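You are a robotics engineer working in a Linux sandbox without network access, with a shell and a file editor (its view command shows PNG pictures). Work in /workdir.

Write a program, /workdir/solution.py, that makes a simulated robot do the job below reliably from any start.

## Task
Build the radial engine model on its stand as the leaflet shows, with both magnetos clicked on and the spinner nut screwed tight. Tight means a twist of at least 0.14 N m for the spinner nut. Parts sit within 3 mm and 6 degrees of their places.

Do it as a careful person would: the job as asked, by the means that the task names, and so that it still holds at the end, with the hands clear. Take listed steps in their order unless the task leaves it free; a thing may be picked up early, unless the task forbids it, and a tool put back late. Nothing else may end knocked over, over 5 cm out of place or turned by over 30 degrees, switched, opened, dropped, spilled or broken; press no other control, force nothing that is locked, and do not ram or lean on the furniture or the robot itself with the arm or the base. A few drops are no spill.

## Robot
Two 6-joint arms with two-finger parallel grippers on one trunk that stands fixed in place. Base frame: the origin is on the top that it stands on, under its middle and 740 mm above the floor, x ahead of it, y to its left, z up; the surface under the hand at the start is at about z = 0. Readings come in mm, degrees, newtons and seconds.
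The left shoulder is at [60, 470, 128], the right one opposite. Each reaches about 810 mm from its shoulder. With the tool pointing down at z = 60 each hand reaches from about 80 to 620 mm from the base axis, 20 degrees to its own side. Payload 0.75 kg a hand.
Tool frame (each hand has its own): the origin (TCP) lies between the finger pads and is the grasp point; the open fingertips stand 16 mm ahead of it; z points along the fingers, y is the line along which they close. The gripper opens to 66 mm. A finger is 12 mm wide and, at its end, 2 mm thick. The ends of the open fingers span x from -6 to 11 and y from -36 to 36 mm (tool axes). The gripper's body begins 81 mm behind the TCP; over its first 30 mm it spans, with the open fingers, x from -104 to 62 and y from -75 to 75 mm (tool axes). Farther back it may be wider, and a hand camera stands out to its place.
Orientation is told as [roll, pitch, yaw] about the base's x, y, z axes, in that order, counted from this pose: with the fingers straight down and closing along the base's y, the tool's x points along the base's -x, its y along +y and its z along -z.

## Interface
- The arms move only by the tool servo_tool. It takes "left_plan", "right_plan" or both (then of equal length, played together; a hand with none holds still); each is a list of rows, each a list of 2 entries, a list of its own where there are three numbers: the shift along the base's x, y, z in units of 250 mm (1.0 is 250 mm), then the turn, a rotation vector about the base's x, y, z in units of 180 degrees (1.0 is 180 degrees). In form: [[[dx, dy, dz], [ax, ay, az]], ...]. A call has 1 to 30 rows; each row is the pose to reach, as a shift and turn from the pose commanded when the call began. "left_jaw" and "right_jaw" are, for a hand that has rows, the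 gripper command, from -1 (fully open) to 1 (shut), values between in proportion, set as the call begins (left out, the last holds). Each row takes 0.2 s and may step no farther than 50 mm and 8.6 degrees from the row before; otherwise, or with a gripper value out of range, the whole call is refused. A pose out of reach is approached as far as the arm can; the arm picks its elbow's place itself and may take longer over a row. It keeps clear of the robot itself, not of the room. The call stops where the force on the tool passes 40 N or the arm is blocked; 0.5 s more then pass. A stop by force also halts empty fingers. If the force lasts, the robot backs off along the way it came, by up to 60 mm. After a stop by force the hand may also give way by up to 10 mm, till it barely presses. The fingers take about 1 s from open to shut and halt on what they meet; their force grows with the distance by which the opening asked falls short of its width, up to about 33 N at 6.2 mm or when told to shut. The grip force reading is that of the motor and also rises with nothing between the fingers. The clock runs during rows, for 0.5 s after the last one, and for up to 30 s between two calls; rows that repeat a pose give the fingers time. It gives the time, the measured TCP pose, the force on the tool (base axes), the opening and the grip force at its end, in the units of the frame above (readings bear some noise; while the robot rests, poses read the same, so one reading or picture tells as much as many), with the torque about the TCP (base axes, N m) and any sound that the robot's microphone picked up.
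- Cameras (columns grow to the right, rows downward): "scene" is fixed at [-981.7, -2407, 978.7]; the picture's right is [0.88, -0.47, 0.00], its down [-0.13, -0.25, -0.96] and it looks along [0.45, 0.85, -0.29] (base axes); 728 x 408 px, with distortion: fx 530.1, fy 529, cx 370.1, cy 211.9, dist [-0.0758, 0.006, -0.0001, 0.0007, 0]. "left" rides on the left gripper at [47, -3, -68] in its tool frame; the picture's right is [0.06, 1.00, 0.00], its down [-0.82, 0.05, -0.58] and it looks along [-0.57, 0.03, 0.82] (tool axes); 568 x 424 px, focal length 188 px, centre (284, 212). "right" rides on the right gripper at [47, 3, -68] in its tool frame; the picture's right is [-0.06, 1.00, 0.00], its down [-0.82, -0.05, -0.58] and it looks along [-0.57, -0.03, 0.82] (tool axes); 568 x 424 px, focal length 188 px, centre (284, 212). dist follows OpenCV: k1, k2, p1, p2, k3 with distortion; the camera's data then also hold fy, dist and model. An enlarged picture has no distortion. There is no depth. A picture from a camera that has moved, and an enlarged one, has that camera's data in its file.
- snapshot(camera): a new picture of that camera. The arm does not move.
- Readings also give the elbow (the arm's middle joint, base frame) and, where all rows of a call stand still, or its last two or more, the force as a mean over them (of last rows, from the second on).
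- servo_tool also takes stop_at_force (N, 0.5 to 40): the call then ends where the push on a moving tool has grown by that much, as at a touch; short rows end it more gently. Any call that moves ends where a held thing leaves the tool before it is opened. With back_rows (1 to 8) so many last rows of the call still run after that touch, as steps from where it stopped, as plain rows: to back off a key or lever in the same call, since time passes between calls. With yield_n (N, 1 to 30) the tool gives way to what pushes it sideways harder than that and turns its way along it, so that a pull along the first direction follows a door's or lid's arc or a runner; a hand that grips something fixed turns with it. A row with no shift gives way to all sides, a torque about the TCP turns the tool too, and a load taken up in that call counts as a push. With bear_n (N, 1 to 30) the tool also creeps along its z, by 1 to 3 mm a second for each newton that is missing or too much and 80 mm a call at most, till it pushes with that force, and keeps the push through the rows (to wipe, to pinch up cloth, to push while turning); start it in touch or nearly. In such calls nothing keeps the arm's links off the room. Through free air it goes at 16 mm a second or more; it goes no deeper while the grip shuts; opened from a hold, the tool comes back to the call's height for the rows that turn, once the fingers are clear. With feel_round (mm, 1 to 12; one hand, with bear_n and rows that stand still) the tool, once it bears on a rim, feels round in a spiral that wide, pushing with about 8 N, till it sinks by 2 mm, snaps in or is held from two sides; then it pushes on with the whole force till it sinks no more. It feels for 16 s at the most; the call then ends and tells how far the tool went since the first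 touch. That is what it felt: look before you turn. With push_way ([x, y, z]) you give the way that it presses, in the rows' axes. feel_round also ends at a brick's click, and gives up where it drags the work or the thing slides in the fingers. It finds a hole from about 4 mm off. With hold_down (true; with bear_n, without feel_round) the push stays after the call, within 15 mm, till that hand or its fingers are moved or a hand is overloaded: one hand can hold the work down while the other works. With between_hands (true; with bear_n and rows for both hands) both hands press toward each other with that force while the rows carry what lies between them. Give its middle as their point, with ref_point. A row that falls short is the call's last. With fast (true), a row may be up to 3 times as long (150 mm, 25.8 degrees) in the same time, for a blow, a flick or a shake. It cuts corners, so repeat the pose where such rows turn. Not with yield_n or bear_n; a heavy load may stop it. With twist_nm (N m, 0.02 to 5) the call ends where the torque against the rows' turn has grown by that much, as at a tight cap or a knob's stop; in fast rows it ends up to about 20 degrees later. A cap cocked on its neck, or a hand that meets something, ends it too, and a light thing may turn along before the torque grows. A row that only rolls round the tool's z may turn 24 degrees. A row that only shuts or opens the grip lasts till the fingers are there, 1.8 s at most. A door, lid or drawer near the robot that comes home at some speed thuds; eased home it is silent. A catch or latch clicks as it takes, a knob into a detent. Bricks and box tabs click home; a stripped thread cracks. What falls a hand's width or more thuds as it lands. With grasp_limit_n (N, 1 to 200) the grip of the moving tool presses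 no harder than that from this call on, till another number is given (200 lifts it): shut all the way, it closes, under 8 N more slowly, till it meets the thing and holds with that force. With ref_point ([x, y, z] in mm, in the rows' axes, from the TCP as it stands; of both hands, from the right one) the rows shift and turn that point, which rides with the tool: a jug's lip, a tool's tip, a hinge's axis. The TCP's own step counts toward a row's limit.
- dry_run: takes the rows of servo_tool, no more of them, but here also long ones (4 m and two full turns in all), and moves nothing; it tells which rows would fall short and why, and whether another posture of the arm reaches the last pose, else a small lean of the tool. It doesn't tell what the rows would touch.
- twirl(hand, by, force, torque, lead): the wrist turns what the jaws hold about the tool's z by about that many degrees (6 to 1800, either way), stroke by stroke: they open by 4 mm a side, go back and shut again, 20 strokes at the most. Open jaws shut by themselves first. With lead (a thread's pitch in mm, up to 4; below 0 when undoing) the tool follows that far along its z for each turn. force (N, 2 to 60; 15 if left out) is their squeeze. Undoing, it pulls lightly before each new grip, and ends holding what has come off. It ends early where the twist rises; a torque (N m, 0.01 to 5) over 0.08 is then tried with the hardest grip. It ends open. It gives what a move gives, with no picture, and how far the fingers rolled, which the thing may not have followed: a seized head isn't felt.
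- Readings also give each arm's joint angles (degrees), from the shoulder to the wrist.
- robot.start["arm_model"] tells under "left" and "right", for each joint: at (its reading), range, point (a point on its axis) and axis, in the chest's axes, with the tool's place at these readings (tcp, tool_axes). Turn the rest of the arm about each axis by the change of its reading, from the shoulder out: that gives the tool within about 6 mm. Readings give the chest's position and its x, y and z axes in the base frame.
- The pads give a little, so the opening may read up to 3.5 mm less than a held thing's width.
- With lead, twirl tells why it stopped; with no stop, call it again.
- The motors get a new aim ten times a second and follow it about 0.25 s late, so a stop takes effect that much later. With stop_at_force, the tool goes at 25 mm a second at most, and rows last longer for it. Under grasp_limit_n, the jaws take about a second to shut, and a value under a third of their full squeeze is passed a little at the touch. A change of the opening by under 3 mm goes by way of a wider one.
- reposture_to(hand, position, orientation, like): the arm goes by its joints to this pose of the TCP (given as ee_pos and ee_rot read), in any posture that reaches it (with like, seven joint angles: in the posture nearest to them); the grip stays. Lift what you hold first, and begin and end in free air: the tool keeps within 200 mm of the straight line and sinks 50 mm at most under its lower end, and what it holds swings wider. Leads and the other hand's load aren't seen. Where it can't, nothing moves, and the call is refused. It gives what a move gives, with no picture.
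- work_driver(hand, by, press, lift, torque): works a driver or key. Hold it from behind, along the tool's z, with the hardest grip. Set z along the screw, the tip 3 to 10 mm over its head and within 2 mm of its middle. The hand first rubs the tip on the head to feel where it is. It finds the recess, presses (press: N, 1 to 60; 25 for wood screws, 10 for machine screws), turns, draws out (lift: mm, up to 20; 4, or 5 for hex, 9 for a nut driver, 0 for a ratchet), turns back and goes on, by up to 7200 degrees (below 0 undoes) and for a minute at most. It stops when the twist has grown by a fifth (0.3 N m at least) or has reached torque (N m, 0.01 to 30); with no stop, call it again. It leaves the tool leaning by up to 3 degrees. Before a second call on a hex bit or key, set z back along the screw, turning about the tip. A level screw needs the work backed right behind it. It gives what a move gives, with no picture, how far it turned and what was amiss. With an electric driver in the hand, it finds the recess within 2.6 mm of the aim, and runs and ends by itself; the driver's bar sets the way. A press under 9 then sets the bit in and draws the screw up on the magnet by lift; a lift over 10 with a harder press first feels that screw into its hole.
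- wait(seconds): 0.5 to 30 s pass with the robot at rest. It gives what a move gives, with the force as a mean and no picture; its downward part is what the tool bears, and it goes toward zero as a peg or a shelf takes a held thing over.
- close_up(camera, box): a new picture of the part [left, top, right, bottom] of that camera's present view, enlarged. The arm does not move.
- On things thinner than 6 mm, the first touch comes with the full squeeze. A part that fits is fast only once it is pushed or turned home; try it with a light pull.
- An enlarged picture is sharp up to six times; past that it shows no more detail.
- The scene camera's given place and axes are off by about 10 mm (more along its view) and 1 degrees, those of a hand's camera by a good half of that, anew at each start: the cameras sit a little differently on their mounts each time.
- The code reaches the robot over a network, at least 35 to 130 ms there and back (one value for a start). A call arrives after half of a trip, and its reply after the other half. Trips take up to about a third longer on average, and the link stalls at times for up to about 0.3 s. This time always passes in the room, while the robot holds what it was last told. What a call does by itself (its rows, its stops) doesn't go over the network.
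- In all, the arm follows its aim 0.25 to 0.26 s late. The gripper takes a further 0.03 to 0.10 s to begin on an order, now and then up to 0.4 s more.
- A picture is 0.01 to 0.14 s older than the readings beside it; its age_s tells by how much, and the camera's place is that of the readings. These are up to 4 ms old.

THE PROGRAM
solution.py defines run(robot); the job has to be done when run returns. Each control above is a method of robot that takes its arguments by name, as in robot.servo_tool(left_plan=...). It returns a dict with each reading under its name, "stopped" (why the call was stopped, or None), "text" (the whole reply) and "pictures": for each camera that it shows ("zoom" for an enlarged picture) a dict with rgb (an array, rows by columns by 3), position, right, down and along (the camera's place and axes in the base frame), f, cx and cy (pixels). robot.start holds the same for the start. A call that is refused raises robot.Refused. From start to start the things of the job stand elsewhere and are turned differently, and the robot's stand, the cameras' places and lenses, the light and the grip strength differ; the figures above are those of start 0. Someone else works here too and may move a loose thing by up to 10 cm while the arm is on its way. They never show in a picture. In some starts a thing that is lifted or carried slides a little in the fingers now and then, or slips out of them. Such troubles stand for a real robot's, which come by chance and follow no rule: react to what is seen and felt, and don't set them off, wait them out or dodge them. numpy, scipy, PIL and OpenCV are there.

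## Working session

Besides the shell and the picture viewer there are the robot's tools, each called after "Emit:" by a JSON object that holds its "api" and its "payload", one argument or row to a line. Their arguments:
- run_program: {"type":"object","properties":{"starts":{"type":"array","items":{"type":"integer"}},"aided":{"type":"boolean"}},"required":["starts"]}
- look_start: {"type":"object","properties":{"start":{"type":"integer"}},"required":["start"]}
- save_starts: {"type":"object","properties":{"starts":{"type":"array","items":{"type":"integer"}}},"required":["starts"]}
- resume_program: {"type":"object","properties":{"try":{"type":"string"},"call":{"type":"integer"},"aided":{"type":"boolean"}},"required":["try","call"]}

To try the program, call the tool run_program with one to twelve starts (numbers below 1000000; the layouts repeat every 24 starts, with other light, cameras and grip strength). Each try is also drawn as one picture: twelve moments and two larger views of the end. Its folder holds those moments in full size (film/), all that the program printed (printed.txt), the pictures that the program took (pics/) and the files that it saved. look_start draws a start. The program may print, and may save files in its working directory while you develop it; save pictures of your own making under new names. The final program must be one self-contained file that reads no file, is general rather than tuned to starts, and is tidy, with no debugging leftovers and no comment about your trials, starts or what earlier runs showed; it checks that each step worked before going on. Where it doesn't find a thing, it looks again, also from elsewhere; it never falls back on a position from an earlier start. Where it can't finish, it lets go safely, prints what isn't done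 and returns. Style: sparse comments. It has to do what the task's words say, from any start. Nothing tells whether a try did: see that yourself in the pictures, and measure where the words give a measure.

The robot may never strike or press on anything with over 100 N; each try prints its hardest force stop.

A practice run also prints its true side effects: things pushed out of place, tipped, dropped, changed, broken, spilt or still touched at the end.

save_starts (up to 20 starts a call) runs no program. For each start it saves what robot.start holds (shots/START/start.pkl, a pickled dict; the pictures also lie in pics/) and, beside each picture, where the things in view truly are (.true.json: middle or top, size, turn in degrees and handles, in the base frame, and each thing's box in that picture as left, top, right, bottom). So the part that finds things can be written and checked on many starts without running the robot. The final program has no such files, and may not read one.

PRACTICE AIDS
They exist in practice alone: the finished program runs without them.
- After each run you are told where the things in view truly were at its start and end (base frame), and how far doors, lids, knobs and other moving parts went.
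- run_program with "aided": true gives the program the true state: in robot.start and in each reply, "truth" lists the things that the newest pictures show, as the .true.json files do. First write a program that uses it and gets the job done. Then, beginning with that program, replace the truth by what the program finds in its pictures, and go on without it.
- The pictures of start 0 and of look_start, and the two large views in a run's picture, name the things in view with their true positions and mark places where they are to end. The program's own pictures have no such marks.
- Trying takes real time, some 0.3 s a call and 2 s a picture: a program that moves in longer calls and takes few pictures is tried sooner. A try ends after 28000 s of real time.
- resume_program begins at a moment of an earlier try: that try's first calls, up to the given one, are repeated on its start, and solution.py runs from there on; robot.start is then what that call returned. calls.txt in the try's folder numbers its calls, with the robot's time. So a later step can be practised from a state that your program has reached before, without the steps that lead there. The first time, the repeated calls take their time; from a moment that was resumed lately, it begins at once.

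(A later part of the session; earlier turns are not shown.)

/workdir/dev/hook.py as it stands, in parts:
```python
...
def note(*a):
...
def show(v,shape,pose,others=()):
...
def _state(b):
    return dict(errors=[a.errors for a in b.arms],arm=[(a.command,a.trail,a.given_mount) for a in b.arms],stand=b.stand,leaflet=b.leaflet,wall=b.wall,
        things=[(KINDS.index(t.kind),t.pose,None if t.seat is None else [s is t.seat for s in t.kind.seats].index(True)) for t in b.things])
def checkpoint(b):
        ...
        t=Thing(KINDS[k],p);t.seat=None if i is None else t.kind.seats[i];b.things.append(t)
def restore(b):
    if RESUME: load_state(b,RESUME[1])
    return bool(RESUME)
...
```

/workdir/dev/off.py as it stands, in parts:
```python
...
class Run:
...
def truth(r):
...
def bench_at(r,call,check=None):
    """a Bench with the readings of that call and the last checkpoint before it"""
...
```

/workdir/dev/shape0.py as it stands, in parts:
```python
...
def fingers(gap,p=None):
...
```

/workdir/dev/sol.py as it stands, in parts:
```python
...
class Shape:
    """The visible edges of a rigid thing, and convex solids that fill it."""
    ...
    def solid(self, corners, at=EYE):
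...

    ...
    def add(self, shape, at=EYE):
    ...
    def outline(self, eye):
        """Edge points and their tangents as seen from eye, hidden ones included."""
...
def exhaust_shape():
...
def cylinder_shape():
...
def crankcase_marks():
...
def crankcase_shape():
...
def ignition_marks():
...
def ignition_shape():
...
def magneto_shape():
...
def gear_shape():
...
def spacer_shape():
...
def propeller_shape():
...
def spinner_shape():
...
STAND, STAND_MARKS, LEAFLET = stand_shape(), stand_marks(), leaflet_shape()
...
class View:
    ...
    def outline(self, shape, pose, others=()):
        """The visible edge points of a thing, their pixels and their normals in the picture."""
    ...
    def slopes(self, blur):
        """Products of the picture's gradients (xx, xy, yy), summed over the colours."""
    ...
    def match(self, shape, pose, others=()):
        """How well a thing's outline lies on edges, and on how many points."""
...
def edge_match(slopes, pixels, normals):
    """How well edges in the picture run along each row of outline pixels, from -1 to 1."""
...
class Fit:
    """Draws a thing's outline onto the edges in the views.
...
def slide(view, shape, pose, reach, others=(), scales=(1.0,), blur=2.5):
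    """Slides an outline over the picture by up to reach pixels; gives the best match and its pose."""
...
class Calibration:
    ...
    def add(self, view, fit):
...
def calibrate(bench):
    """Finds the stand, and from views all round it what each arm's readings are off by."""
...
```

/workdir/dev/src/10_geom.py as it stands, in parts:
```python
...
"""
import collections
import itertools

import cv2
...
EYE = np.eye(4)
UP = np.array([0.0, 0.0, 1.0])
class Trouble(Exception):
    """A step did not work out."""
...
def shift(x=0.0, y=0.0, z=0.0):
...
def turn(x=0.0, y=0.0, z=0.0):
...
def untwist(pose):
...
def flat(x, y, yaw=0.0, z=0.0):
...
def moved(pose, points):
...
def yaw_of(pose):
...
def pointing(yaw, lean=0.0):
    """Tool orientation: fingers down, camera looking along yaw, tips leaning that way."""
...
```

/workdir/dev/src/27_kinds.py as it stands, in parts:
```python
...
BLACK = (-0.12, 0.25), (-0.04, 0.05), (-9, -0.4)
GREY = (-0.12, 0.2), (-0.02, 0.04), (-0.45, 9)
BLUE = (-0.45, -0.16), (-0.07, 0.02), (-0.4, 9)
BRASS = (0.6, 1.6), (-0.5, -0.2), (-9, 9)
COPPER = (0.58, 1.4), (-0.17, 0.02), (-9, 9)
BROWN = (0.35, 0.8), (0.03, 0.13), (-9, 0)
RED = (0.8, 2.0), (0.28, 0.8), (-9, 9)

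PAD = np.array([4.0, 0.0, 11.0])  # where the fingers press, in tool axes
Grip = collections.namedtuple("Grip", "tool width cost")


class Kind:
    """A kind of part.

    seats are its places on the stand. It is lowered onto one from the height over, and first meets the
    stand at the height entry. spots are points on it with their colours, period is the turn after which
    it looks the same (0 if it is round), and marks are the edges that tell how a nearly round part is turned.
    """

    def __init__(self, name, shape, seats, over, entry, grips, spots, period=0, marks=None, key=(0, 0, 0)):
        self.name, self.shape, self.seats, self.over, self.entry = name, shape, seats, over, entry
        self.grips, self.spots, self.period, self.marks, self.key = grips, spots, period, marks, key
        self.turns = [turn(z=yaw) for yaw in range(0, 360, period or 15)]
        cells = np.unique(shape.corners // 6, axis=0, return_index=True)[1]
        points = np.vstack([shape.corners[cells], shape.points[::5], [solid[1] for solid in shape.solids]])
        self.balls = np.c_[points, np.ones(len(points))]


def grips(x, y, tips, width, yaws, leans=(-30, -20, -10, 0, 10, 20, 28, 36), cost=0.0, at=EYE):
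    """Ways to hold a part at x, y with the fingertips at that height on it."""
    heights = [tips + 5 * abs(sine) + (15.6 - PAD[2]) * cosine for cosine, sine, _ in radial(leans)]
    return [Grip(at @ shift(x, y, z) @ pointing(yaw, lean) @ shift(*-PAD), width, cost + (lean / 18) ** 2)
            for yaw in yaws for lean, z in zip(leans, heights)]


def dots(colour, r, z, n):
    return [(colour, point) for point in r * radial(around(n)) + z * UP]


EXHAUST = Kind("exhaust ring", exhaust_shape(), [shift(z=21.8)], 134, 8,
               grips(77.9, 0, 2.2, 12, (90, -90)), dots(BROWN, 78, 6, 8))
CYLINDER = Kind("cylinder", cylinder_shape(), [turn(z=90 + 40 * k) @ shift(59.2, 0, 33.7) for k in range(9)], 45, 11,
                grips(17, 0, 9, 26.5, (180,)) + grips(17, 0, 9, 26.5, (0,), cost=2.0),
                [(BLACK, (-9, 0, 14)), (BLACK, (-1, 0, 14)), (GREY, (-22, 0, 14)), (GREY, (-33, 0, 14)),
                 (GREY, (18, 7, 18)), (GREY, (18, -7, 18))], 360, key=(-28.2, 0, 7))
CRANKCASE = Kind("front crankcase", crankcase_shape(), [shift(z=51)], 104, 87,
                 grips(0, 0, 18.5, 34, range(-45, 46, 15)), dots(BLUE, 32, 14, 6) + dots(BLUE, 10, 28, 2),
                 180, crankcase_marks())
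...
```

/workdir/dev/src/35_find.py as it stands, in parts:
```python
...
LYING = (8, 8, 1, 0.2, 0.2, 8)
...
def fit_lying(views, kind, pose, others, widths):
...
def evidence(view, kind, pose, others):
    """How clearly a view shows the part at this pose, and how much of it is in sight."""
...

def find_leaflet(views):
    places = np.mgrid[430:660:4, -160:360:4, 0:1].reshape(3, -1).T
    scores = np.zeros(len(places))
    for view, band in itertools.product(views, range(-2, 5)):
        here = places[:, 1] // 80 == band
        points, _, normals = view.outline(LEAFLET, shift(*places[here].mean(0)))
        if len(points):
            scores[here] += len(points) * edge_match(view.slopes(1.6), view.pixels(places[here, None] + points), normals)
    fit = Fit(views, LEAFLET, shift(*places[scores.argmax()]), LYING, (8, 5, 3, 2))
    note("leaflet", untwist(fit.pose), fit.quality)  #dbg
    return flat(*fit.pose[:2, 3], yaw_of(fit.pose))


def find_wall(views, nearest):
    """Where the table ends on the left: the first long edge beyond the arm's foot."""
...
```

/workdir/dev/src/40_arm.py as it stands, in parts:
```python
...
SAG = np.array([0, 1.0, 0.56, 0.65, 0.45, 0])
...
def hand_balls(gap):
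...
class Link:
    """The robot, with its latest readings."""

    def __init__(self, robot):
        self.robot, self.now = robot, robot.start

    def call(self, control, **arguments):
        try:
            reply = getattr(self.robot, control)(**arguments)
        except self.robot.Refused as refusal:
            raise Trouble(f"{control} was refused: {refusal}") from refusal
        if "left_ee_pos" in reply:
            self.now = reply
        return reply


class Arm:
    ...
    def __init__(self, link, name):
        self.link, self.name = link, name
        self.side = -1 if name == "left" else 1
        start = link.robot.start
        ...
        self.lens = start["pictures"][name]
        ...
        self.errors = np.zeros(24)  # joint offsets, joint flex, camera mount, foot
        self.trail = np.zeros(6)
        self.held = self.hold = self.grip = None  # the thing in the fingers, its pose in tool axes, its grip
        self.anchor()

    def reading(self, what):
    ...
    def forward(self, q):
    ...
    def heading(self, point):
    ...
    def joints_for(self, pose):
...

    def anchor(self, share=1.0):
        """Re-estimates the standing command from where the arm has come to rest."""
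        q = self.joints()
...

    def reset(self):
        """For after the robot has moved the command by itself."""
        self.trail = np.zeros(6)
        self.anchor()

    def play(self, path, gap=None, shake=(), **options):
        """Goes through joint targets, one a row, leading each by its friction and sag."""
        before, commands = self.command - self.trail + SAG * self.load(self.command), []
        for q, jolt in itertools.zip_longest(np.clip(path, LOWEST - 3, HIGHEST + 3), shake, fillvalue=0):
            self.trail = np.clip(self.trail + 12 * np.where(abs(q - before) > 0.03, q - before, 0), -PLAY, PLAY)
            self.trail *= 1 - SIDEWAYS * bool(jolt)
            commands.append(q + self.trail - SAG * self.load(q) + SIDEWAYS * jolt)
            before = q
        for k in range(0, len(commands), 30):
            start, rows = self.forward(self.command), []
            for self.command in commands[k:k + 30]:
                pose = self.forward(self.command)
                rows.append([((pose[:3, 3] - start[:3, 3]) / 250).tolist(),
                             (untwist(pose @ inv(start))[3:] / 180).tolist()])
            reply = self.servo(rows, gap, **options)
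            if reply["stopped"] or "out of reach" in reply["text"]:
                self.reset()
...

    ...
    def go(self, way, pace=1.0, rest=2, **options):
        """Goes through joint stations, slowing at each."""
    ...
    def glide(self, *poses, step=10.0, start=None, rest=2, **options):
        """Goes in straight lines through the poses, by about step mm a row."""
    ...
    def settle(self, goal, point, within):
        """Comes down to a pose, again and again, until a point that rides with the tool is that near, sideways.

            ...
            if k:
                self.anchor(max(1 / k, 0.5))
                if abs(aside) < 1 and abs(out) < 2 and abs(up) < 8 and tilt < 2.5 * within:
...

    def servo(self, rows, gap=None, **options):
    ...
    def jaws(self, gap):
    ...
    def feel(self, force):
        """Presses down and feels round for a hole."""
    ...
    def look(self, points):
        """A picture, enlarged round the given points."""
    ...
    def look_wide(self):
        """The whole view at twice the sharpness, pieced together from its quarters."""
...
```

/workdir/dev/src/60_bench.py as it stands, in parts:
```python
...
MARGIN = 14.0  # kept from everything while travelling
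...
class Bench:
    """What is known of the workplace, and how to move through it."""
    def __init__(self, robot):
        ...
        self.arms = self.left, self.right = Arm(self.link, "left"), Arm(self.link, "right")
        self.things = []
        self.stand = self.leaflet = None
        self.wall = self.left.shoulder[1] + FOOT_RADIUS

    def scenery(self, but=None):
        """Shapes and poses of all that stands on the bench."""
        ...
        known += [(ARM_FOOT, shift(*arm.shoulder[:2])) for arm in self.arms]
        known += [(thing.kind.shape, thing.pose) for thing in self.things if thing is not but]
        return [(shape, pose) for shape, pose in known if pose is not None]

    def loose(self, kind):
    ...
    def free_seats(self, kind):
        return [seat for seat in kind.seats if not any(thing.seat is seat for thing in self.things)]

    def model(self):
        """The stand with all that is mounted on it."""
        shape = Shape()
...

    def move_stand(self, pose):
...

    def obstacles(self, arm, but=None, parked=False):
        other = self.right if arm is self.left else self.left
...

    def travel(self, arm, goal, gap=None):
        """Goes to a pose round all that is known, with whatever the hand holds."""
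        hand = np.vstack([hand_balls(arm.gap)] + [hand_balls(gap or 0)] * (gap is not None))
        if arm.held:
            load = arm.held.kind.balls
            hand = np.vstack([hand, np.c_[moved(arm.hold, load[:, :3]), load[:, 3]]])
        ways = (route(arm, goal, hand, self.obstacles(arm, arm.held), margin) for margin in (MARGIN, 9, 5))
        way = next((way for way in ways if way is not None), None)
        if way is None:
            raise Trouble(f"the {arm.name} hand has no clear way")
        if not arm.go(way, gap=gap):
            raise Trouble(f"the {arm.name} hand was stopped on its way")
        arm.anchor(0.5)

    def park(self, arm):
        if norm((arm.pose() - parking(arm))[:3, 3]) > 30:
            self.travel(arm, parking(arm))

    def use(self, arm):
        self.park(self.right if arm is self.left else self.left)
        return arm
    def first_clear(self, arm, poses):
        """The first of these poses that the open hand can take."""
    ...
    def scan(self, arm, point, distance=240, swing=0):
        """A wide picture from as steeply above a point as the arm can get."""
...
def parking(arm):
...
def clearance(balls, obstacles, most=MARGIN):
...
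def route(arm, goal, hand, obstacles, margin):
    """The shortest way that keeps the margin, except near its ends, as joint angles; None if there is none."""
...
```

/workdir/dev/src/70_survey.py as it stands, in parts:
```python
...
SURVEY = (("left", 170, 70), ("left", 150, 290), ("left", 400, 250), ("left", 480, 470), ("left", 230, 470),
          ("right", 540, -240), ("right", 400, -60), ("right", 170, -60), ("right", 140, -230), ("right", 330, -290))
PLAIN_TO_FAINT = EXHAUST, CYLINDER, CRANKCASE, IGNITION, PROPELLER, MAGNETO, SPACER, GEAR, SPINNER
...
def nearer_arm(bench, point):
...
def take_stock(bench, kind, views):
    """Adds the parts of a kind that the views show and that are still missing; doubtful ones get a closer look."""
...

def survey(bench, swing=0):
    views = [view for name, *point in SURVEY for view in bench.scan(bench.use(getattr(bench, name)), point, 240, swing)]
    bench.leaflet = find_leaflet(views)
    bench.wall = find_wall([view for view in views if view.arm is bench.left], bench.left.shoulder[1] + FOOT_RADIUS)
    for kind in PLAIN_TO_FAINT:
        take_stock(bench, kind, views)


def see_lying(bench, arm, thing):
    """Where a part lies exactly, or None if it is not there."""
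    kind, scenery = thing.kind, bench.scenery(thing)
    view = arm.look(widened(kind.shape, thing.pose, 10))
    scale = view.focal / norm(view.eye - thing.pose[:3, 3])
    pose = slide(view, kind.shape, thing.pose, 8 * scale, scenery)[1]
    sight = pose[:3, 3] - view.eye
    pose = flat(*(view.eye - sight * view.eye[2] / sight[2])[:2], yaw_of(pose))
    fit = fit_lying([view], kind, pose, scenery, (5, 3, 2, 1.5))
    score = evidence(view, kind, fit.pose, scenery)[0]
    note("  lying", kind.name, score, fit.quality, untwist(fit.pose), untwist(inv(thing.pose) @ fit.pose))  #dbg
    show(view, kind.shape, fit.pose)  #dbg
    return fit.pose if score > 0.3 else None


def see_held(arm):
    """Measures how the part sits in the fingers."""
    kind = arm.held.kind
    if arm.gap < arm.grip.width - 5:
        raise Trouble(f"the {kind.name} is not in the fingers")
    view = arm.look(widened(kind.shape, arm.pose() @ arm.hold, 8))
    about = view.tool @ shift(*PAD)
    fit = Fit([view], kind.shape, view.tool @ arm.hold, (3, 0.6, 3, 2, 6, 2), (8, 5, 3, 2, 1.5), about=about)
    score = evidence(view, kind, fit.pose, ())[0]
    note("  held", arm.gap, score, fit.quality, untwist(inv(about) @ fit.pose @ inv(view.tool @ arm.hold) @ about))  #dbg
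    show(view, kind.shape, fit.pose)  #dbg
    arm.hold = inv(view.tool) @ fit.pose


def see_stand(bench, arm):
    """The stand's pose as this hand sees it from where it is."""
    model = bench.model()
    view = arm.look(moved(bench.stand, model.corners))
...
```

```bash
cd /workdir/dev; python3 - <<'E'
p='src/10_geom.py';s=open(p).read()
s=s.replace("import collections\nimport itertools","import collections\nimport functools\nimport itertools");open(p,'w').write(s)

p='src/27_kinds.py';s=open(p).read()
a=s.index("PAD =")
s=s[:a]+'''PAD = np.array([4.0, 0.0, 11.0])  # where the fingers press, in tool axes


class Grip:
    """The tool's pose in a part's axes, the part's width there, and how much another grip is preferred."""

    def __init__(self, tool, width, cost=0.0):
        self.tool, self.width, self.cost = tool, width, cost


class Kind:
    """A kind of part.

    seats are its places on the stand. It is lowered onto one from the height over, first meets the stand
    at the height entry and is let go at the height rest. spots are points on it with their colours, period
    is the turn after which it looks the same (0 if it is round), marks are the edges that tell how a nearly
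    round part is turned, and key is the mouth of its hole.
    """

    def __init__(self, name, shape, seats, heights, grips, spots, period=0, marks=None, key=(0, 0, 0)):
        self.name, self.shape, self.seats = name, shape, seats
        self.over, self.entry, self.rest = heights
        self.grips, self.spots, self.period, self.marks, self.key = grips, spots, period, marks, key
        self.turns = [turn(z=yaw) for yaw in range(0, 360, period or 15)]
        cells = np.unique(shape.corners // 6, axis=0, return_index=True)[1]
        points = np.vstack([shape.corners[cells], shape.points[::5], [solid[1] for solid in shape.solids]])
        self.balls = np.c_[points, np.ones(len(points))]


class Thing:
    """A part at a pose, with its seat on the stand if it is mounted there."""

    def __init__(self, kind, pose, seat=None):
        self.kind, self.pose, self.seat = kind, pose, seat


def grips(x, y, tips, width, yaws, leans=(-30, -20, -10, 0, 10, 20, 28, 36), rolls=(0,), cost=0.0):
    """Ways to hold a part at x, y with the fingertips at that height on it."""
    heights = [tips + 5 * abs(sine) + (15.6 - PAD[2]) * cosine for cosine, sine, _ in radial(leans)]
    return [Grip(shift(x, y, z + abs(roll) / 12) @ pointing(yaw, lean) @ turn(x=roll) @ shift(*-PAD), width,
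                 cost + (lean / 18) ** 2 + (roll / 18) ** 2)
            for yaw in yaws for roll in rolls for lean, z in zip(leans, heights)]


def dots(colour, r, z, n):
    return [(colour, point) for point in r * radial(around(n)) + z * UP]


EXHAUST = Kind("exhaust ring", exhaust_shape(), [shift(z=21.8)], (134, 8, 7.5),
               grips(77.9, 0, 2.2, 12, (90, -90)), dots(BROWN, 78, 6, 8))
CYLINDER = Kind("cylinder", cylinder_shape(), [turn(z=90 + 40 * k) @ shift(59.2, 0, 33.9) for k in range(9)],
                (45, 11, 0),
                grips(17, 0, 9, 26.5, (180,)) + grips(17, 0, 9, 26.5, (0,), cost=2)
                + grips(-27, 0, 7, 12, (0, 180), (-20, 0, 20), range(-36, 37, 12), cost=6),
                [(BLACK, (-9, 0, 14)), (BLACK, (-1, 0, 14)), (GREY, (-22, 0, 14)), (GREY, (-33, 0, 14)),
                 (GREY, (18, 7, 18)), (GREY, (18, -7, 18))], 360, key=(-28.2, 0, 7))
CRANKCASE = Kind("front crankcase", crankcase_shape(), [shift(z=51.4)], (104, 86, 0),
                 grips(0, 0, 18.5, 34, range(-45, 46, 15)), dots(BLUE, 32, 14, 6) + dots(BLUE, 10, 28, 2),
                 180, crankcase_marks())
IGNITION = Kind("ignition ring", ignition_shape(), [shift(z=59.4)], (96, 8, 0),
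                grips(0, 52, 9, 13, (90, -90)) + grips(0, 51, 11.5, 13, (0, 180), cost=0.5),
                dots(COPPER, 46.7, 3.5, 8), 180, ignition_marks())
MAGNETO = Kind("magneto", magneto_shape(), [shift(x, 0, 67.3) for x in (29, -29)], (40, 7, 0),
               grips(0, 0, 7, 16, (0,)), dots(RED, 4, 11, 4))
GEAR = Kind("gear housing", gear_shape(), [shift(z=81.4)], (74, 56, 0),
            grips(0, 0, 2.5, 37, (0,)), dots(GREY, 8, 21.7, 3) + dots(GREY, 13, 11, 4))
SPACER = Kind("brass spacer", spacer_shape(), [shift(z=103.4)], (52, 34, 0),
              grips(0, 0, 3, 18, (0,)), dots(BRASS, 5.5, 8, 4))
PROPELLER = Kind("propeller", propeller_shape(), [shift(z=115.4)], (40, 22, 0),
                 grips(0, 0, 4, 28, (-25, -12, 0, 12, 25)),
                 [(COPPER, (x, 0, 7)) for x in (-30, 30, -52, 52, -74, 74)], 180)
SPINNER = Kind("spinner nut", spinner_shape(), [shift(z=129.4)], (27, 9, 7),
               grips(2, 0, 2.5, 27, (0,)), dots(GREY, 6, 16, 4))
KINDS = EXHAUST, CYLINDER, CRANKCASE, IGNITION, MAGNETO, GEAR, SPACER, PROPELLER, SPINNER
'''
open(p,'w').write(s)

p='src/40_arm.py';s=open(p).read()
s=s.replace('''    """The robot, with its latest readings."""

    def __init__(self, robot):
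        self.robot, self.now = robot, robot.start
''','''    """The robot, with its latest readings and what it has heard."""

    def __init__(self, robot):
        self.robot, self.now, self.heard = robot, robot.start, ""
''').replace('''            self.now = reply
''','''            self.now = reply
        self.heard += str(reply.get("heard", ""))
''')
s=s.replace('''        self.trail = np.zeros(6)
        self.held = self.hold = self.grip = None  # the thing in the fingers, its pose in tool axes, its grip
        self.anchor()''','''        self.held = self.hold = self.grip = None  # the thing in the fingers, its pose in tool axes, its grip
        self.reset()''')
a=s.index("    def anchor(");b=s.index("    def play(")
s=s[:a]+'''    def reset(self):
        """Estimates the standing command, which the robot does not tell, from where the arm rests."""
        self.trail = np.zeros(6)
        self.command = self.joints() - SAG * self.load(self.joints())

    def anchor(self, share):
        q = self.joints()
        self.command = self.command + share * (q + self.trail - SAG * self.load(q) - self.command)

    def rows(self, commands):
        start = self.forward(self.command)
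        return [[((pose - start)[:3, 3] / 250).tolist(), (untwist(pose @ inv(start))[3:] / 180).tolist()]
                for pose in map(self.forward, commands)]

    def allows(self, pose):
        """Whether the robot lets the hand come that near to its own body."""
        rows = self.rows(np.linspace(self.command, self.joints_for(pose), 5)[1:])
        return "no clear posture" not in self.link.call("dry_run", **{f"{self.name}_plan": rows})["text"]

'''+s[b:]
a=s.index("            start, rows = self.forward(self.command), []");b=s.index('            if reply["stopped"] or')
s=s[:a]+'''            reply = self.servo(self.rows(commands[k:k + 30]), gap, **options)
            self.command = commands[:k + 30][-1]
'''+s[b:]
s=s.replace("self.anchor(max(1 / k, 0.5))","self.anchor(max(0.7 / k, 0.45))")
open(p,'w').write(s)

p='src/60_bench.py';s=open(p).read()
a=s.index("    def travel(");b=s.index("    def park(")
s=s[:a]+'''    def travel(self, arm, goal, gap=None):
        """Goes to a pose round all that is known, with whatever the hand holds."""
        obstacles, hand = self.obstacles(arm, [arm.held]), hand_balls(arm.gap)
        early = gap is not None and clearance(arm.balls(arm.joints(), hand_balls(gap)), obstacles, 50) > 40
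        if early:
            hand = np.vstack([hand, hand_balls(gap)])
        if arm.held:
            load = arm.held.kind.balls
            hand = np.vstack([hand, np.c_[moved(arm.hold, load[:, :3]), load[:, 3]]])
        ways = (route(arm, goal, hand, obstacles, margin) for margin in (MARGIN, 9, 5))
        way = next((way for way in ways if way is not None), None)
        if way is None:
            raise Trouble(f"the {arm.name} hand has no clear way")
        if not arm.go(way, gap=gap if early else None):
            raise Trouble(f"the {arm.name} hand was stopped on its way")
        arm.anchor(0.35)
        if gap is not None and abs(arm.gap - gap) > 2:
            arm.jaws(gap)

'''+s[b:]
s=s.replace("def scenery(self, but=None):","def scenery(self, but=()):").replace("if thing is not but]","if thing not in but]").replace("def obstacles(self, arm, but=None,","def obstacles(self, arm, but=(),").replace("self.obstacles(arm, arm.held)","self.obstacles(arm, [arm.held])")
s=s.replace("        self.things = []\n","        self.things, self.lost_at = [], []\n")
s=s.replace('''    def model(self):
        """The stand with all that is mounted on it."""''','''    def lose(self, thing):
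        self.things.remove(thing)
        self.lost_at.append(thing.pose[:3, 3])

    def model(self):
        """The stand with all that is mounted on it."""''')
s=s.replace('''        return [seat for seat in kind.seats if not any(thing.seat is seat for thing in self.things)]''','''        return [Thing(kind, self.stand @ seat, seat) for seat in kind.seats
                if not any(thing.seat is seat for thing in self.things)]''')
open(p,'w').write(s)

p='src/70_survey.py';s=open(p).read()
a=s.index("def survey(")
s=s[:a]+'''def survey(bench, swing=0):
    views = [view for name, *point in SURVEY for view in bench.scan(bench.use(getattr(bench, name)), point, 240, swing)]
    if bench.leaflet is None:
        bench.leaflet = find_leaflet(views)
        bench.wall = find_wall([view for view in views if view.arm is bench.left], bench.wall)
    for kind in PLAIN_TO_FAINT:
        take_stock(bench, kind, views)


def search(bench, kind):
    """Looks for a missing part: first where it was lost, then all over the table."""
    while bench.lost_at and not bench.loose(kind):
        point = bench.lost_at.pop()
        arm = bench.use(nearer_arm(bench, point))
        take_stock(bench, kind, [view for swing in (-35, 35) for view in bench.scan(arm, point, 190, swing)])
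    for swing in (45, -45):
        if not bench.loose(kind):
            survey(bench, swing)


def see_lying(bench, arm, thing):
    """Where a part lies exactly, or None if it is not there."""
    kind, scenery = thing.kind, bench.scenery([thing])
    view = arm.look(widened(kind.shape, thing.pose, 10))
    scale = view.focal / norm(view.eye - thing.pose[:3, 3])
    pose = slide(view, kind.shape, thing.pose, 8 * scale, scenery)[1]
    sight = pose[:3, 3] - view.eye
    pose = flat(*(view.eye - sight * view.eye[2] / sight[2])[:2], yaw_of(pose))
    fit = fit_lying([view], kind, pose, scenery, (5, 3, 2, 1.5))
    score = evidence(view, kind, fit.pose, scenery)[0]
    note("  lying", kind.name, score, fit.quality, untwist(fit.pose), untwist(inv(thing.pose) @ fit.pose))  #dbg
    show(view, kind.shape, fit.pose)  #dbg
    return fit.pose if score > 0.3 else None


def check_held(bench, arm):
    if arm.held and arm.gap < arm.grip.width - 5:
        thing, arm.held = arm.held, None
        thing.pose = arm.pose() @ arm.hold
        bench.lose(thing)
        raise Trouble(f"the {thing.kind.name} is not in the fingers")


def see_held(bench, arm):
    """Measures how the part sits in the fingers."""
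    check_held(bench, arm)
    kind, others = arm.held.kind, [(bench.model(), bench.stand)]
    view = arm.look(widened(kind.shape, arm.pose() @ arm.hold, 8))
    about = view.tool @ shift(*PAD)
    fit = Fit([view], kind.shape, view.tool @ arm.hold, (3, 0.6, 3, 2, 6, 2), (8, 5, 3, 2, 1.5), others, about)
    score = evidence(view, kind, fit.pose, others)[0]
    note("  held", kind.name, arm.gap, score, fit.count, untwist(inv(about) @ fit.pose @ inv(view.tool @ arm.hold) @ about))  #dbg
    show(view, kind.shape, fit.pose, others)  #dbg
    arm.hold, arm.held.pose = inv(view.tool) @ fit.pose, fit.pose


def see_stand(bench, arm):
    """The stand's pose as this hand sees it from where it is."""
    model = bench.model()
    view = arm.look(moved(bench.stand, model.corners))
    others = [(arm.held.kind.shape, view.tool @ arm.hold)] if arm.held else []
    fit = Fit([view], model, bench.stand, (2, 2, 0.6, 0.1, 0.1, 1.5), (4, 2.5, 1.5, 1), others)
    if view.match(model, fit.pose, others)[0] < 0.3:
        view = arm.look_wide()
        fit = Fit([view], model, relocate(view, model, bench.stand, 120, others), LYING, (5, 3, 2, 1.5, 1), others)
    note("  stand", view.match(model, fit.pose, others), fit.quality, untwist(inv(bench.stand) @ fit.pose))  #dbg
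    show(view, model, fit.pose, others)  #dbg
    if view.match(model, fit.pose, others)[0] < 0.25:
        raise Trouble("the stand is not to be seen")
    bench.move_stand(flat(*fit.pose[:2, 3], yaw_of(fit.pose)))
    return fit.pose


def see_seated(bench, arm, thing):
    """How a part that was let go sits on the stand."""
    kind, model = thing.kind, bench.model()
    view = arm.look(np.vstack([moved(bench.stand, model.corners), moved(thing.pose, kind.shape.corners)]))
    stand = Fit([view], model, bench.stand, (2, 2, 0.6, 0.1, 0.1, 1.5), (4, 2.5, 1.5, 1), [(kind.shape, thing.pose)]).pose
    seated = stand @ inv(bench.stand) @ thing.pose
    fit = Fit([view], kind.shape, seated, (1, 1, 1, 1, 1, 3), (4, 2.5, 1.5, 1), [(model, stand)])
    note("  seated", kind.name, evidence(view, kind, fit.pose, [(model, stand)]), untwist(inv(seated) @ fit.pose))  #dbg
    show(view, kind.shape, fit.pose, [(model, stand)])  #dbg


def widened(shape, pose, by):
    return (moved(pose, shape.corners)[:, None] + by * np.vstack([np.eye(3), -np.eye(3)])).reshape(-1, 3)
'''
open(p,'w').write(s)

p='src/35_find.py';s=open(p).read()
s=s.replace('''def find_leaflet(views):''','''def relocate(view, shape, pose, reach, others):
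    """Where a thing shows best if it has been slid over the table by up to reach."""
    steps, found = np.mgrid[-20:20:2.5, -20:20:2.5, 0:1].reshape(3, -1).T, [(-1, pose)]
    for x, y in itertools.product(range(20 - reach, reach, 40), repeat=2):
        there = shift(x, y) @ pose
        points, _, normals = view.outline(shape, there, others)
        if len(points) > 80:
            every = len(points) // 300 + 1
            pixels = view.pixels(steps[:, None] + moved(there, points[::every]))
            scores = edge_match(view.slopes(2.5), pixels, normals[::every]) * len(points) / (len(points) + 80)
            found.append((scores.max(), shift(*steps[scores.argmax()]) @ there))
    return max(found, key=lambda guess: guess[0])[1]


def find_leaflet(views):''')
open(p,'w').write(s)
E
cat > src/75_plan.py <<'E'


# ---------------------------------------------------------------- planning

Plan = collections.namedtuple("Plan", "cost arm grip source taken target given", defaults=[None] * 6)
SPREAD, RELEASE = 12.0, 7.0  # how much wider than a part the fingers open to take it and to let it go
OWN_BODY = Shape()  # the room round an arm's foot that the robot keeps its fingers out of
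OWN_BODY.solid([np.add(corner, 76 * (cosine * out + sine * UP))
                for corner in itertools.product((-30, 30), (-22, 22), (-20, 67))
                for out in radial(around(16)) for cosine, sine, _ in radial([0, 30, 60])])


def approach(place, tool):
    """The poses through which the hand comes to a place and leaves it, from near to far."""
    if place.pose[2, 3] > 20:
        return [shift(z=z) @ tool for z in np.linspace(18, place.kind.over, 3)]
    return [shift(z=18) @ tool, shift(z=18) @ tool @ shift(z=38 / tool[2, 2])]


def strain(arm, poses, gap, obstacles, spare):
    """How awkward a run of tool poses is; infinite where the arm cannot take them with that much to spare."""
    leeway = min(arm.leeway(pose) for pose in poses)
    if leeway < 3 * spare - 1:
        return np.inf
    joints = [arm.joints_for(pose) for pose in poses]
    balls = np.vstack([arm.balls(q, hand_balls(gap)) for q in joints])
    balls[:, 3] *= 1.02 + 0.08 * spare
    room = clearance(balls, obstacles + [(OWN_BODY, shift(*-arm.shoulder[:2]))], 8)
    if room < 1.3 * spare - 1:
        return np.inf
    return 8 / (leeway + 3) + (8 - room) ** 2 / 16 + (joints[0][5] / 170) ** 2 + (joints[0][3] / 50) ** 2


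def sweep(arm, axis, hold, way):
    """By how many degrees, up to 300, a hand can turn the nut that it holds so: way is -1 to screw it on."""
    last = arm.joints_for(axis @ inv(hold))
    for angle in range(0, 300, 5):
        pose = axis @ turn(z=way * (angle + 5)) @ inv(hold)
        if arm.leeway(pose) < 0 or abs(arm.joints_for(pose) - last).max() > 30:
            break
        last = arm.joints_for(pose)
    return angle


def free_places(bench, kind, but):
    """Clear places on the table between the arms, the handiest first."""
    middle, size = bench.leaflet[1, 3], norm(kind.shape.corners[:, :2], axis=1).max()
    obstacles = [(shape, inv(pose)) for shape, pose in bench.scenery(but)]
    rated = []
    for x, y in itertools.product(range(130, 450, 20), middle + np.arange(-260, 261, 20)):
        room = clearance(np.array([[x, y, 8, size]]), obstacles, 45)
        if room > 10:
            rated.append((max(norm(arm.shoulder[:2] - (x, y)) for arm in bench.arms) - 2 * room, x, y))
    places = []
    for _, x, y in sorted(rated):
        if all(np.hypot(x - a, y - b) > 60 for a, b in places):
            places.append((x, y))
    return [[Thing(kind, flat(x, y, yaw)) for yaw in range(0, kind.period or 1, 45)] for x, y in places[:8]]


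class Planner:
    """Weighs the ways to bring parts of one kind from place to place, with the bench as it is now."""

    def __init__(self, bench, kind, moving=None):
        self.bench, self.kind, self.moving = bench, kind, moving
        self.ways = sorted(itertools.product(bench.arms, kind.grips), key=lambda way: way[1].cost)
        self.effort = functools.cache(self.effort)
        self.seats = bench.free_seats(kind)
        if kind is CYLINDER and len(self.seats) == len(kind.seats):
            del self.seats[1:]

    def effort(self, arm, grip, place):
        """How awkward it is to hold the part so at this place, and which of the part's turns is best."""
        obstacles = self.bench.obstacles(arm, [place, self.moving], parked=True)
        gap, rest = (SPREAD, 0) if place.seat is None else (RELEASE, max(self.kind.rest - 3, 0))
        options = []
        for k, turned in enumerate(self.kind.turns):
            tool = place.pose @ turned @ grip.tool
            poses = [shift(z=rest) @ tool, *approach(place, tool)]
            cost = strain(arm, poses, grip.width + gap, obstacles, arm.held is None)
            if self.kind is SPINNER and place.seat is not None and cost < np.inf:
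                onward, back = (sweep(arm, place.pose @ turned @ shift(z=8), inv(grip.tool), way) for way in (-1, 1))
                cost += 3 - onward / 100 if onward + back > 50 else np.inf
            options.append((cost + self.bench.snags[arm, grip, place, k], k))
        return min(options)

    def easiest(self, ways, sources, targets):
        best = Plan(np.inf)
        for arm, grip in ways:
            cost, chosen = grip.cost, []
            for places in (sources, targets):
                place, k = None, 0
                if places and cost < best.cost:
                    place = min(places, key=lambda place: self.effort(arm, grip, place)[0])
                    effort, k = self.effort(arm, grip, place)
                    cost += effort
                chosen += [place, k]
            if cost < best.cost:
                best = Plan(cost, arm, grip, *chosen)
        return best

    def stopovers(self):
        for places in free_places(self.bench, self.kind, [self.moving]):
            good = [place for place in places if self.easiest(self.ways, [place], self.seats).arm]
            if good:
                yield good

    def onward(self, ways, sources):
        """The easiest way to a seat, or else to a place on the table from which there is one."""
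        for targets in itertools.chain([self.seats], self.stopovers()):
            plan = self.easiest(ways, sources, targets)
            if plan.arm:
                return plan
        raise Trouble(f"no way was found to mount the {self.kind.name}")
E
cat > src/80_work.py <<'E'


# ---------------------------------------------------------------- handling

NUDGES = EYE, EYE, flat(0.8, 0, 1.5), flat(-0.8, 0, -1.5), flat(1.5, 0.6), flat(-1.5, -0.6)
TIGHT = 0.25  # N m


def pick(bench, kind):
    """Takes up the handiest loose part of a kind."""
    sources = bench.loose(kind)
    planner = Planner(bench, kind, sources[0] if len(sources) == 1 else None)
    _, arm, grip, thing, taken, target, _ = plan = planner.onward(planner.ways, sources)
    note("PICK", kind.name, plan.cost, arm.name, grip.cost, thing.pose[:2, 3], "relay" * (target.seat is None))  #dbg
    bench.snags[arm, grip, thing, taken] += 3
    tool = thing.pose @ kind.turns[taken] @ grip.tool
    bench.use(arm)
    if norm(tool[:2, 3] - arm.shoulder[:2]) < 200:
        bench.travel(arm, parking(arm), grip.width + SPREAD)
        if not all(arm.allows(pose) for pose in (tool, *approach(thing, tool))):
            bench.snags[arm, grip, thing, taken] = np.inf
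            raise Trouble(f"the {kind.name} lies too near the robot")
    bench.travel(arm, approach(thing, tool)[-1], grip.width + SPREAD)
    seen = see_lying(bench, arm, thing)
    if seen is None:
        bench.lose(thing)
        raise Trouble(f"the {kind.name} is not where it was")
    change, thing.pose = untwist(inv(thing.pose) @ seen), seen
    if norm(change[:3]) > 8 or abs(change[5]) > 8:
        return
    tool = seen @ kind.turns[taken] @ grip.tool
    way = approach(thing, tool)
    arm.glide(shift(z=12) @ way[0], rest=0)
    arm.settle(way[0], PAD, 0.9)
    arm.glide(tool, step=5, start=way[0])
    miss = untwist(inv(tool) @ arm.pose())  #dbg
    arm.jaws(0)
    note("  grasp", miss, untwist(inv(tool) @ arm.pose()), arm.gap, arm.reading("gripper_force"))  #dbg
    arm.held, arm.grip, arm.hold = thing, grip, inv(arm.pose()) @ seen @ kind.turns[taken]
    arm.hold[1, 3] = inv(grip.tool)[1, 3]
    arm.glide(*way, rest=1)
    see_held(bench, arm)


def height_over(arm, goal):
    kind = arm.held.kind
    return (moved(inv(goal) @ arm.pose() @ arm.hold, kind.key) - kind.key)[2]


def lower(arm, goal, start, end, step):
    """Moves the held part from one height over its goal to another; gives the height it has got to."""
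    arm.glide(goal @ shift(z=end) @ inv(arm.hold), step=step, start=goal @ shift(z=start) @ inv(arm.hold))
    note("  lower", end, untwist(inv(goal) @ arm.pose() @ arm.hold), arm.reading("force"), arm.gap)  #dbg
    return height_over(arm, goal)


def let_go(arm, place, spread):
    arm.held.pose, arm.held = place.pose, None
    arm.jaws(arm.grip.width + spread)
    way = approach(place, arm.pose())
    arm.glide(shift(z=8) @ arm.pose(), step=4, rest=0)
    arm.glide(*way, step=15)
    arm.anchor(0.5)


def set_down(bench, arm, goal):
    place = Thing(arm.held.kind, goal)
    bench.travel(arm, approach(place, goal @ inv(arm.hold))[-1])
    see_held(bench, arm)
    arm.glide(approach(place, goal @ inv(arm.hold))[0], rest=0)
    lower(arm, goal, 18, -2, 3)
    let_go(arm, place, SPREAD)


def press_home(bench, arm, goal):
    """Presses ever harder on a magneto until it is heard to snap on."""
    depth = -3
    while "snap" not in bench.link.heard and depth > -26 and height_over(arm, goal) < 4:
        lower(arm, goal, depth, depth - 4, 3)
        depth -= 4
    lower(arm, goal, depth, -2, 5)
    return "snap" in bench.link.heard


def insert(bench, arm, goal):
    """Lowers the held part onto its seat; tells whether it got there."""
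    kind = arm.held.kind
    ready, bottom = kind.entry + 5, kind.rest - 3
    arm.settle(goal @ shift(z=ready) @ inv(arm.hold), moved(arm.hold, kind.key), 0.35)
    bench.link.heard = ""
    aim = max(kind.entry - 9, bottom) if kind.entry > 15 else bottom
    height = lower(arm, goal, ready, aim, 2.5)
    if height > kind.entry - 3 and (kind.entry > 15 or kind is MAGNETO):
        arm.feel(8)
        height = height_over(arm, goal)
        aim = np.clip(height, 0, max(kind.entry - 9, 0))
    while aim > bottom and height < aim + 6:
        start, aim = aim, max(aim - 22, bottom)
        height = lower(arm, goal, start, aim, 4)
    if kind is MAGNETO:
        return press_home(bench, arm, goal)
    for _ in range(3):
        see_held(bench, arm)
        off = untwist(inv(goal) @ arm.pose() @ arm.hold)
        note("  down", kind.name, height_over(arm, goal), off)  #dbg
        if height_over(arm, goal) > kind.rest + 2.5:
            return False
        if not kind.period or (abs(off[5]) < 2 and norm(off[3:5]) < 5):
            return True
        lower(arm, goal, kind.rest + 2, bottom, 2)
    return False


def screw(bench, arm, axis):
    """Turns the spinner nut on, stroke by stroke, until it resists."""
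    for _ in range(20):
        for angle in np.diff(np.linspace(0, sweep(arm, axis @ shift(z=4), arm.hold, -1), 4)):
            z = height_over(arm, axis) - 2
            poses = [axis @ flat(0, 0, -a, z) @ inv(arm.hold) for a in np.linspace(0, angle, int(angle / 6) + 2)]
            free = arm.play([arm.joints_for(pose) for pose in poses], twist_nm=TIGHT)
            off = inv(axis) @ arm.pose() @ arm.hold
            axis = axis @ turn(z=yaw_of(off))
            note("  turn", untwist(off), arm.reading("wrist_torque"), arm.reading("force"), arm.gap, arm.joints()[5] - arm.command[5])  #dbg
            if not free:
                return axis
        checkpoint(bench)  #dbg
        see_held(bench, arm)
        z = height_over(arm, axis)
        lower(arm, axis, z - 2, z, 2)
        arm.jaws(arm.grip.width + SPREAD)
        angle = sweep(arm, axis @ shift(z=4), inv(arm.grip.tool), 1)
        poses = [axis @ flat(0, 0, a, z) @ arm.grip.tool for a in np.linspace(0, angle, int(angle / 7) + 2)]
        arm.play([arm.joints_for(pose) for pose in poses + poses[-1:]])
        axis = axis @ turn(z=angle)
        arm.jaws(0)
        arm.hold = inv(arm.grip.tool) @ shift(z=z - (inv(axis) @ arm.pose() @ inv(arm.grip.tool))[2, 3])
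    raise Trouble("the spinner nut does not come tight")


def mount(bench, arm, place, turned):
    thing, kind, seat = arm.held, place.kind, place.seat @ turned
    over = place.pose @ turned @ shift(z=kind.over) @ inv(arm.hold)
    if kind.entry < 15:
        rise, back = max(150 - seat[2, 3] - kind.over, 0), -radial(arm.heading(over[:3, 3]))
        lookout = bench.first_clear(arm, (shift(*(far * back + rise * UP)) @ over for far in (0, 30, 60, 90) if rise))
        bench.travel(arm, over if lookout is None else lookout)
        if norm((see_stand(bench, arm) @ seat - place.pose)[:2, 3]) > 5:
            return
    bench.travel(arm, over)
    for nudge in NUDGES:
        arm.glide(bench.stand @ seat @ shift(z=kind.entry + 18) @ inv(arm.hold), step=7)
        see_held(bench, arm)
        goal = see_stand(bench, arm) @ seat
        if norm((goal - place.pose)[:2, 3]) > 8:
            return
        if insert(bench, arm, goal @ nudge):
            break
    else:
        arm.glide(bench.stand @ seat @ shift(z=kind.over) @ inv(arm.hold), step=7)
        raise Trouble(f"the {kind.name} does not go onto its seat")
    if kind is SPINNER:
        checkpoint(bench)  #dbg
        screw(bench, arm, goal)
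    let_go(arm, Thing(kind, bench.stand @ seat), RELEASE)
    see_seated(bench, arm, thing)
    thing.seat = place.seat


def deliver(bench, arm):
    """Mounts the held part, or lays it where it can be taken better."""
    kind = arm.held.kind
    plan = Planner(bench, kind, arm.held).onward([(arm, Grip(inv(arm.hold), arm.grip.width))], [])
    note("DELIVER", plan.cost, plan.target.pose[:3, 3])  #dbg
    if plan.target.seat is None:
        set_down(bench, arm, plan.target.pose @ kind.turns[plan.given])
    else:
        mount(bench, arm, plan.target, kind.turns[plan.given])


def add_part(bench, kind):
    """Gets one more part of a kind onto the stand, from whatever state the last attempt has left."""
    free, last = len(bench.free_seats(kind)), Trouble(f"the {kind.name} could not be mounted")
    for _ in range(14):
        checkpoint(bench)  #dbg
        try:
            holder = next((arm for arm in bench.arms if arm.held), None)
            if holder:
                check_held(bench, holder)
                deliver(bench, holder)
            else:
                search(bench, kind)
                if not bench.loose(kind):
                    last = Trouble(f"no {kind.name} was found")
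                    break
                pick(bench, kind)
        except Trouble as trouble:
            note("TROUBLE", trouble)  #dbg
            last = trouble
        if len(bench.free_seats(kind)) < free:
            return
    raise last


def prepare(bench):
    for tries_left in (3, 2, 1, 0):
        try:
            calibrate(bench)
            return survey(bench)
        except Trouble as trouble:
            note("TROUBLE", trouble)  #dbg
            if not tries_left:
                raise


def run(robot):
    bench = Bench(robot)
    try:
        prepare(bench)
        for kind in KINDS:
            while bench.free_seats(kind):
                add_part(bench, kind)
    except Trouble as trouble:
        print(f"Stopped: {trouble}.")
    for arm in bench.arms:
        bench.park(arm)
E
python3 - <<'E'
p='src/60_bench.py';s=open(p).read()
s=s.replace("        self.things, self.lost_at = [], []\n","        self.things, self.lost_at = [], []\n        self.snags = collections.Counter()  # what speaks against grasps that were tried before\n");open(p,'w').write(s)
p='hook.py';s=open(p).read()
s=s.replace("stand=b.stand,","held=[(b.things.index(a.held),a.hold,a.grip.tool,a.grip.width) if a.held else None for a in b.arms],stand=b.stand,")
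s=s.replace("def restore(b):","""    for a,h in zip(b.arms,s.get('held',())):
        if h: a.held,a.hold,a.grip=b.things[h[0]],h[1],Grip(*h[2:])
_prepare=prepare
def prepare(b):
    if not restore(b): _prepare(b)
def restore(b):""")
open(p,'w').write(s)
E
./build.sh
cat > p1.py <<'E'
# planner on all layouts with true poses
from off import *
import time
r=Run('012');b0=bench_at(r,136);sol.note=lambda *a:None
N={'exhaust':EXHAUST,'cylinder':CYLINDER,'crankcase':CRANKCASE,'ignition':IGNITION,'magneto':MAGNETO,'gear':GEAR,'spacer':SPACER,'propeller':PROPELLER,'spinner':SPINNER}
move=float(sys.argv[1]);g=np.random.default_rng(int(move))
for s in eval(sys.argv[2]):
    b=bench_at(r,136);b.things=[];rr=types.SimpleNamespace(dir='start%d'%s)
    for n,p in truth(rr):
        if 'stand' in n:b.stand=p
        for k,v in N.items():
            if k in n:b.things.append(Thing(v,p))
    pr=b.loose(PROPELLER)
    b.leaflet=flat(pr[0].pose[0,3]+32,b.stand[1,3]);b.wall=max(590,b.stand[1,3]+560)
    for k in range(200):
        st=shift(*move*radial(g.uniform(0,360)))@b.stand
        if clearance(np.array([[*st[:2,3],8,90]]),[(x,inv(p)) for x,p in b.scenery() if x is not STAND],5)>0: b.stand=st;break
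    out=[];t0=time.time();tm=0
    for kind in KINDS:
        o=''
        while b.free_seats(kind) and b.loose(kind):
            src=b.loose(kind);t1=time.time();P=Planner(b,kind,src[0] if len(src)==1 else None)
            try:p=P.onward(P.ways,src)
            except Trouble: o+=' FAIL';src[0].seat=P.seats[0].seat;src[0].pose=P.seats[0].pose;continue
            tm=max(tm,time.time()-t1);p.source.pose,p.source.seat=p.target.pose,p.target.seat
            if p.cost>4.5 or p.target.seat is None:o+=' %s%.0f%s'%(p.arm.name[0],p.cost,'>'*(p.target.seat is None))
        if o:out.append(kind.name.split()[-1][:4]+o)
    print(s,b.stand[:2,3].round(),'%.0f/%.0fs'%(time.time()-t0,tm),'; '.join(out),flush=True)
E
python3 p1.py 0 'range(0,24,2)' > /tmp/a.txt & python3 p1.py 0 'range(1,24,2)'; wait; cat /tmp/a.txt
```

```text
1 [322.  81.] 3/1s ring r5; cyli l8>
3 [330. 130.] 4/1s ring l5; cyli l8>; spac r6
5 [314. 117.] 4/1s ring r5; cyli l7> l7>
7 [352.  90.] 6/1s ring r5; spac r5; prop FAIL
9 [333.  96.] 3/1s ring r5; cyli l5
11 [331.  67.] 3/1s ring r5
13 [336.  92.] 2/1s ring r5; cyli l6; ring r5
15 [343.  41.] 6/1s ring r5; cyli l6> l12>; prop FAIL
17 [344. 123.] 3/1s ring l5; magn r5; spac r6
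19 [162. 102.] 3/1s ring r5; cyli l5 l8>
21 [320.  72.] 3/1s ring r5; cyli l5
23 [330.  80.] 3/1s ring r5; cyli l9>
0 [325. 164.] 5/1s ring l5; cyli l6; spac r0>
2 [351.  71.] 4/1s ring r5; cyli l7>; prop l5
4 [342.  28.] 3/1s ring r5; cyli l5 r6; prop r6
6 [280.  30.] 3/1s ring r5; cyli l1>
8 [327. 184.] 4/2s ring l5; spac r0>
10 [333.  63.] 3/1s ring r5
12 [318.  25.] 3/1s ring r5; cyli l5 l8>
14 [332.  28.] 3/1s ring r5
16 [325.  40.] 3/1s ring r5; cyli l3>
18 [330.  80.] 3/1s ring r5
20 [330.  80.] 3/1s ring r5
22 [222.  60.] 2/1s ring r5
```

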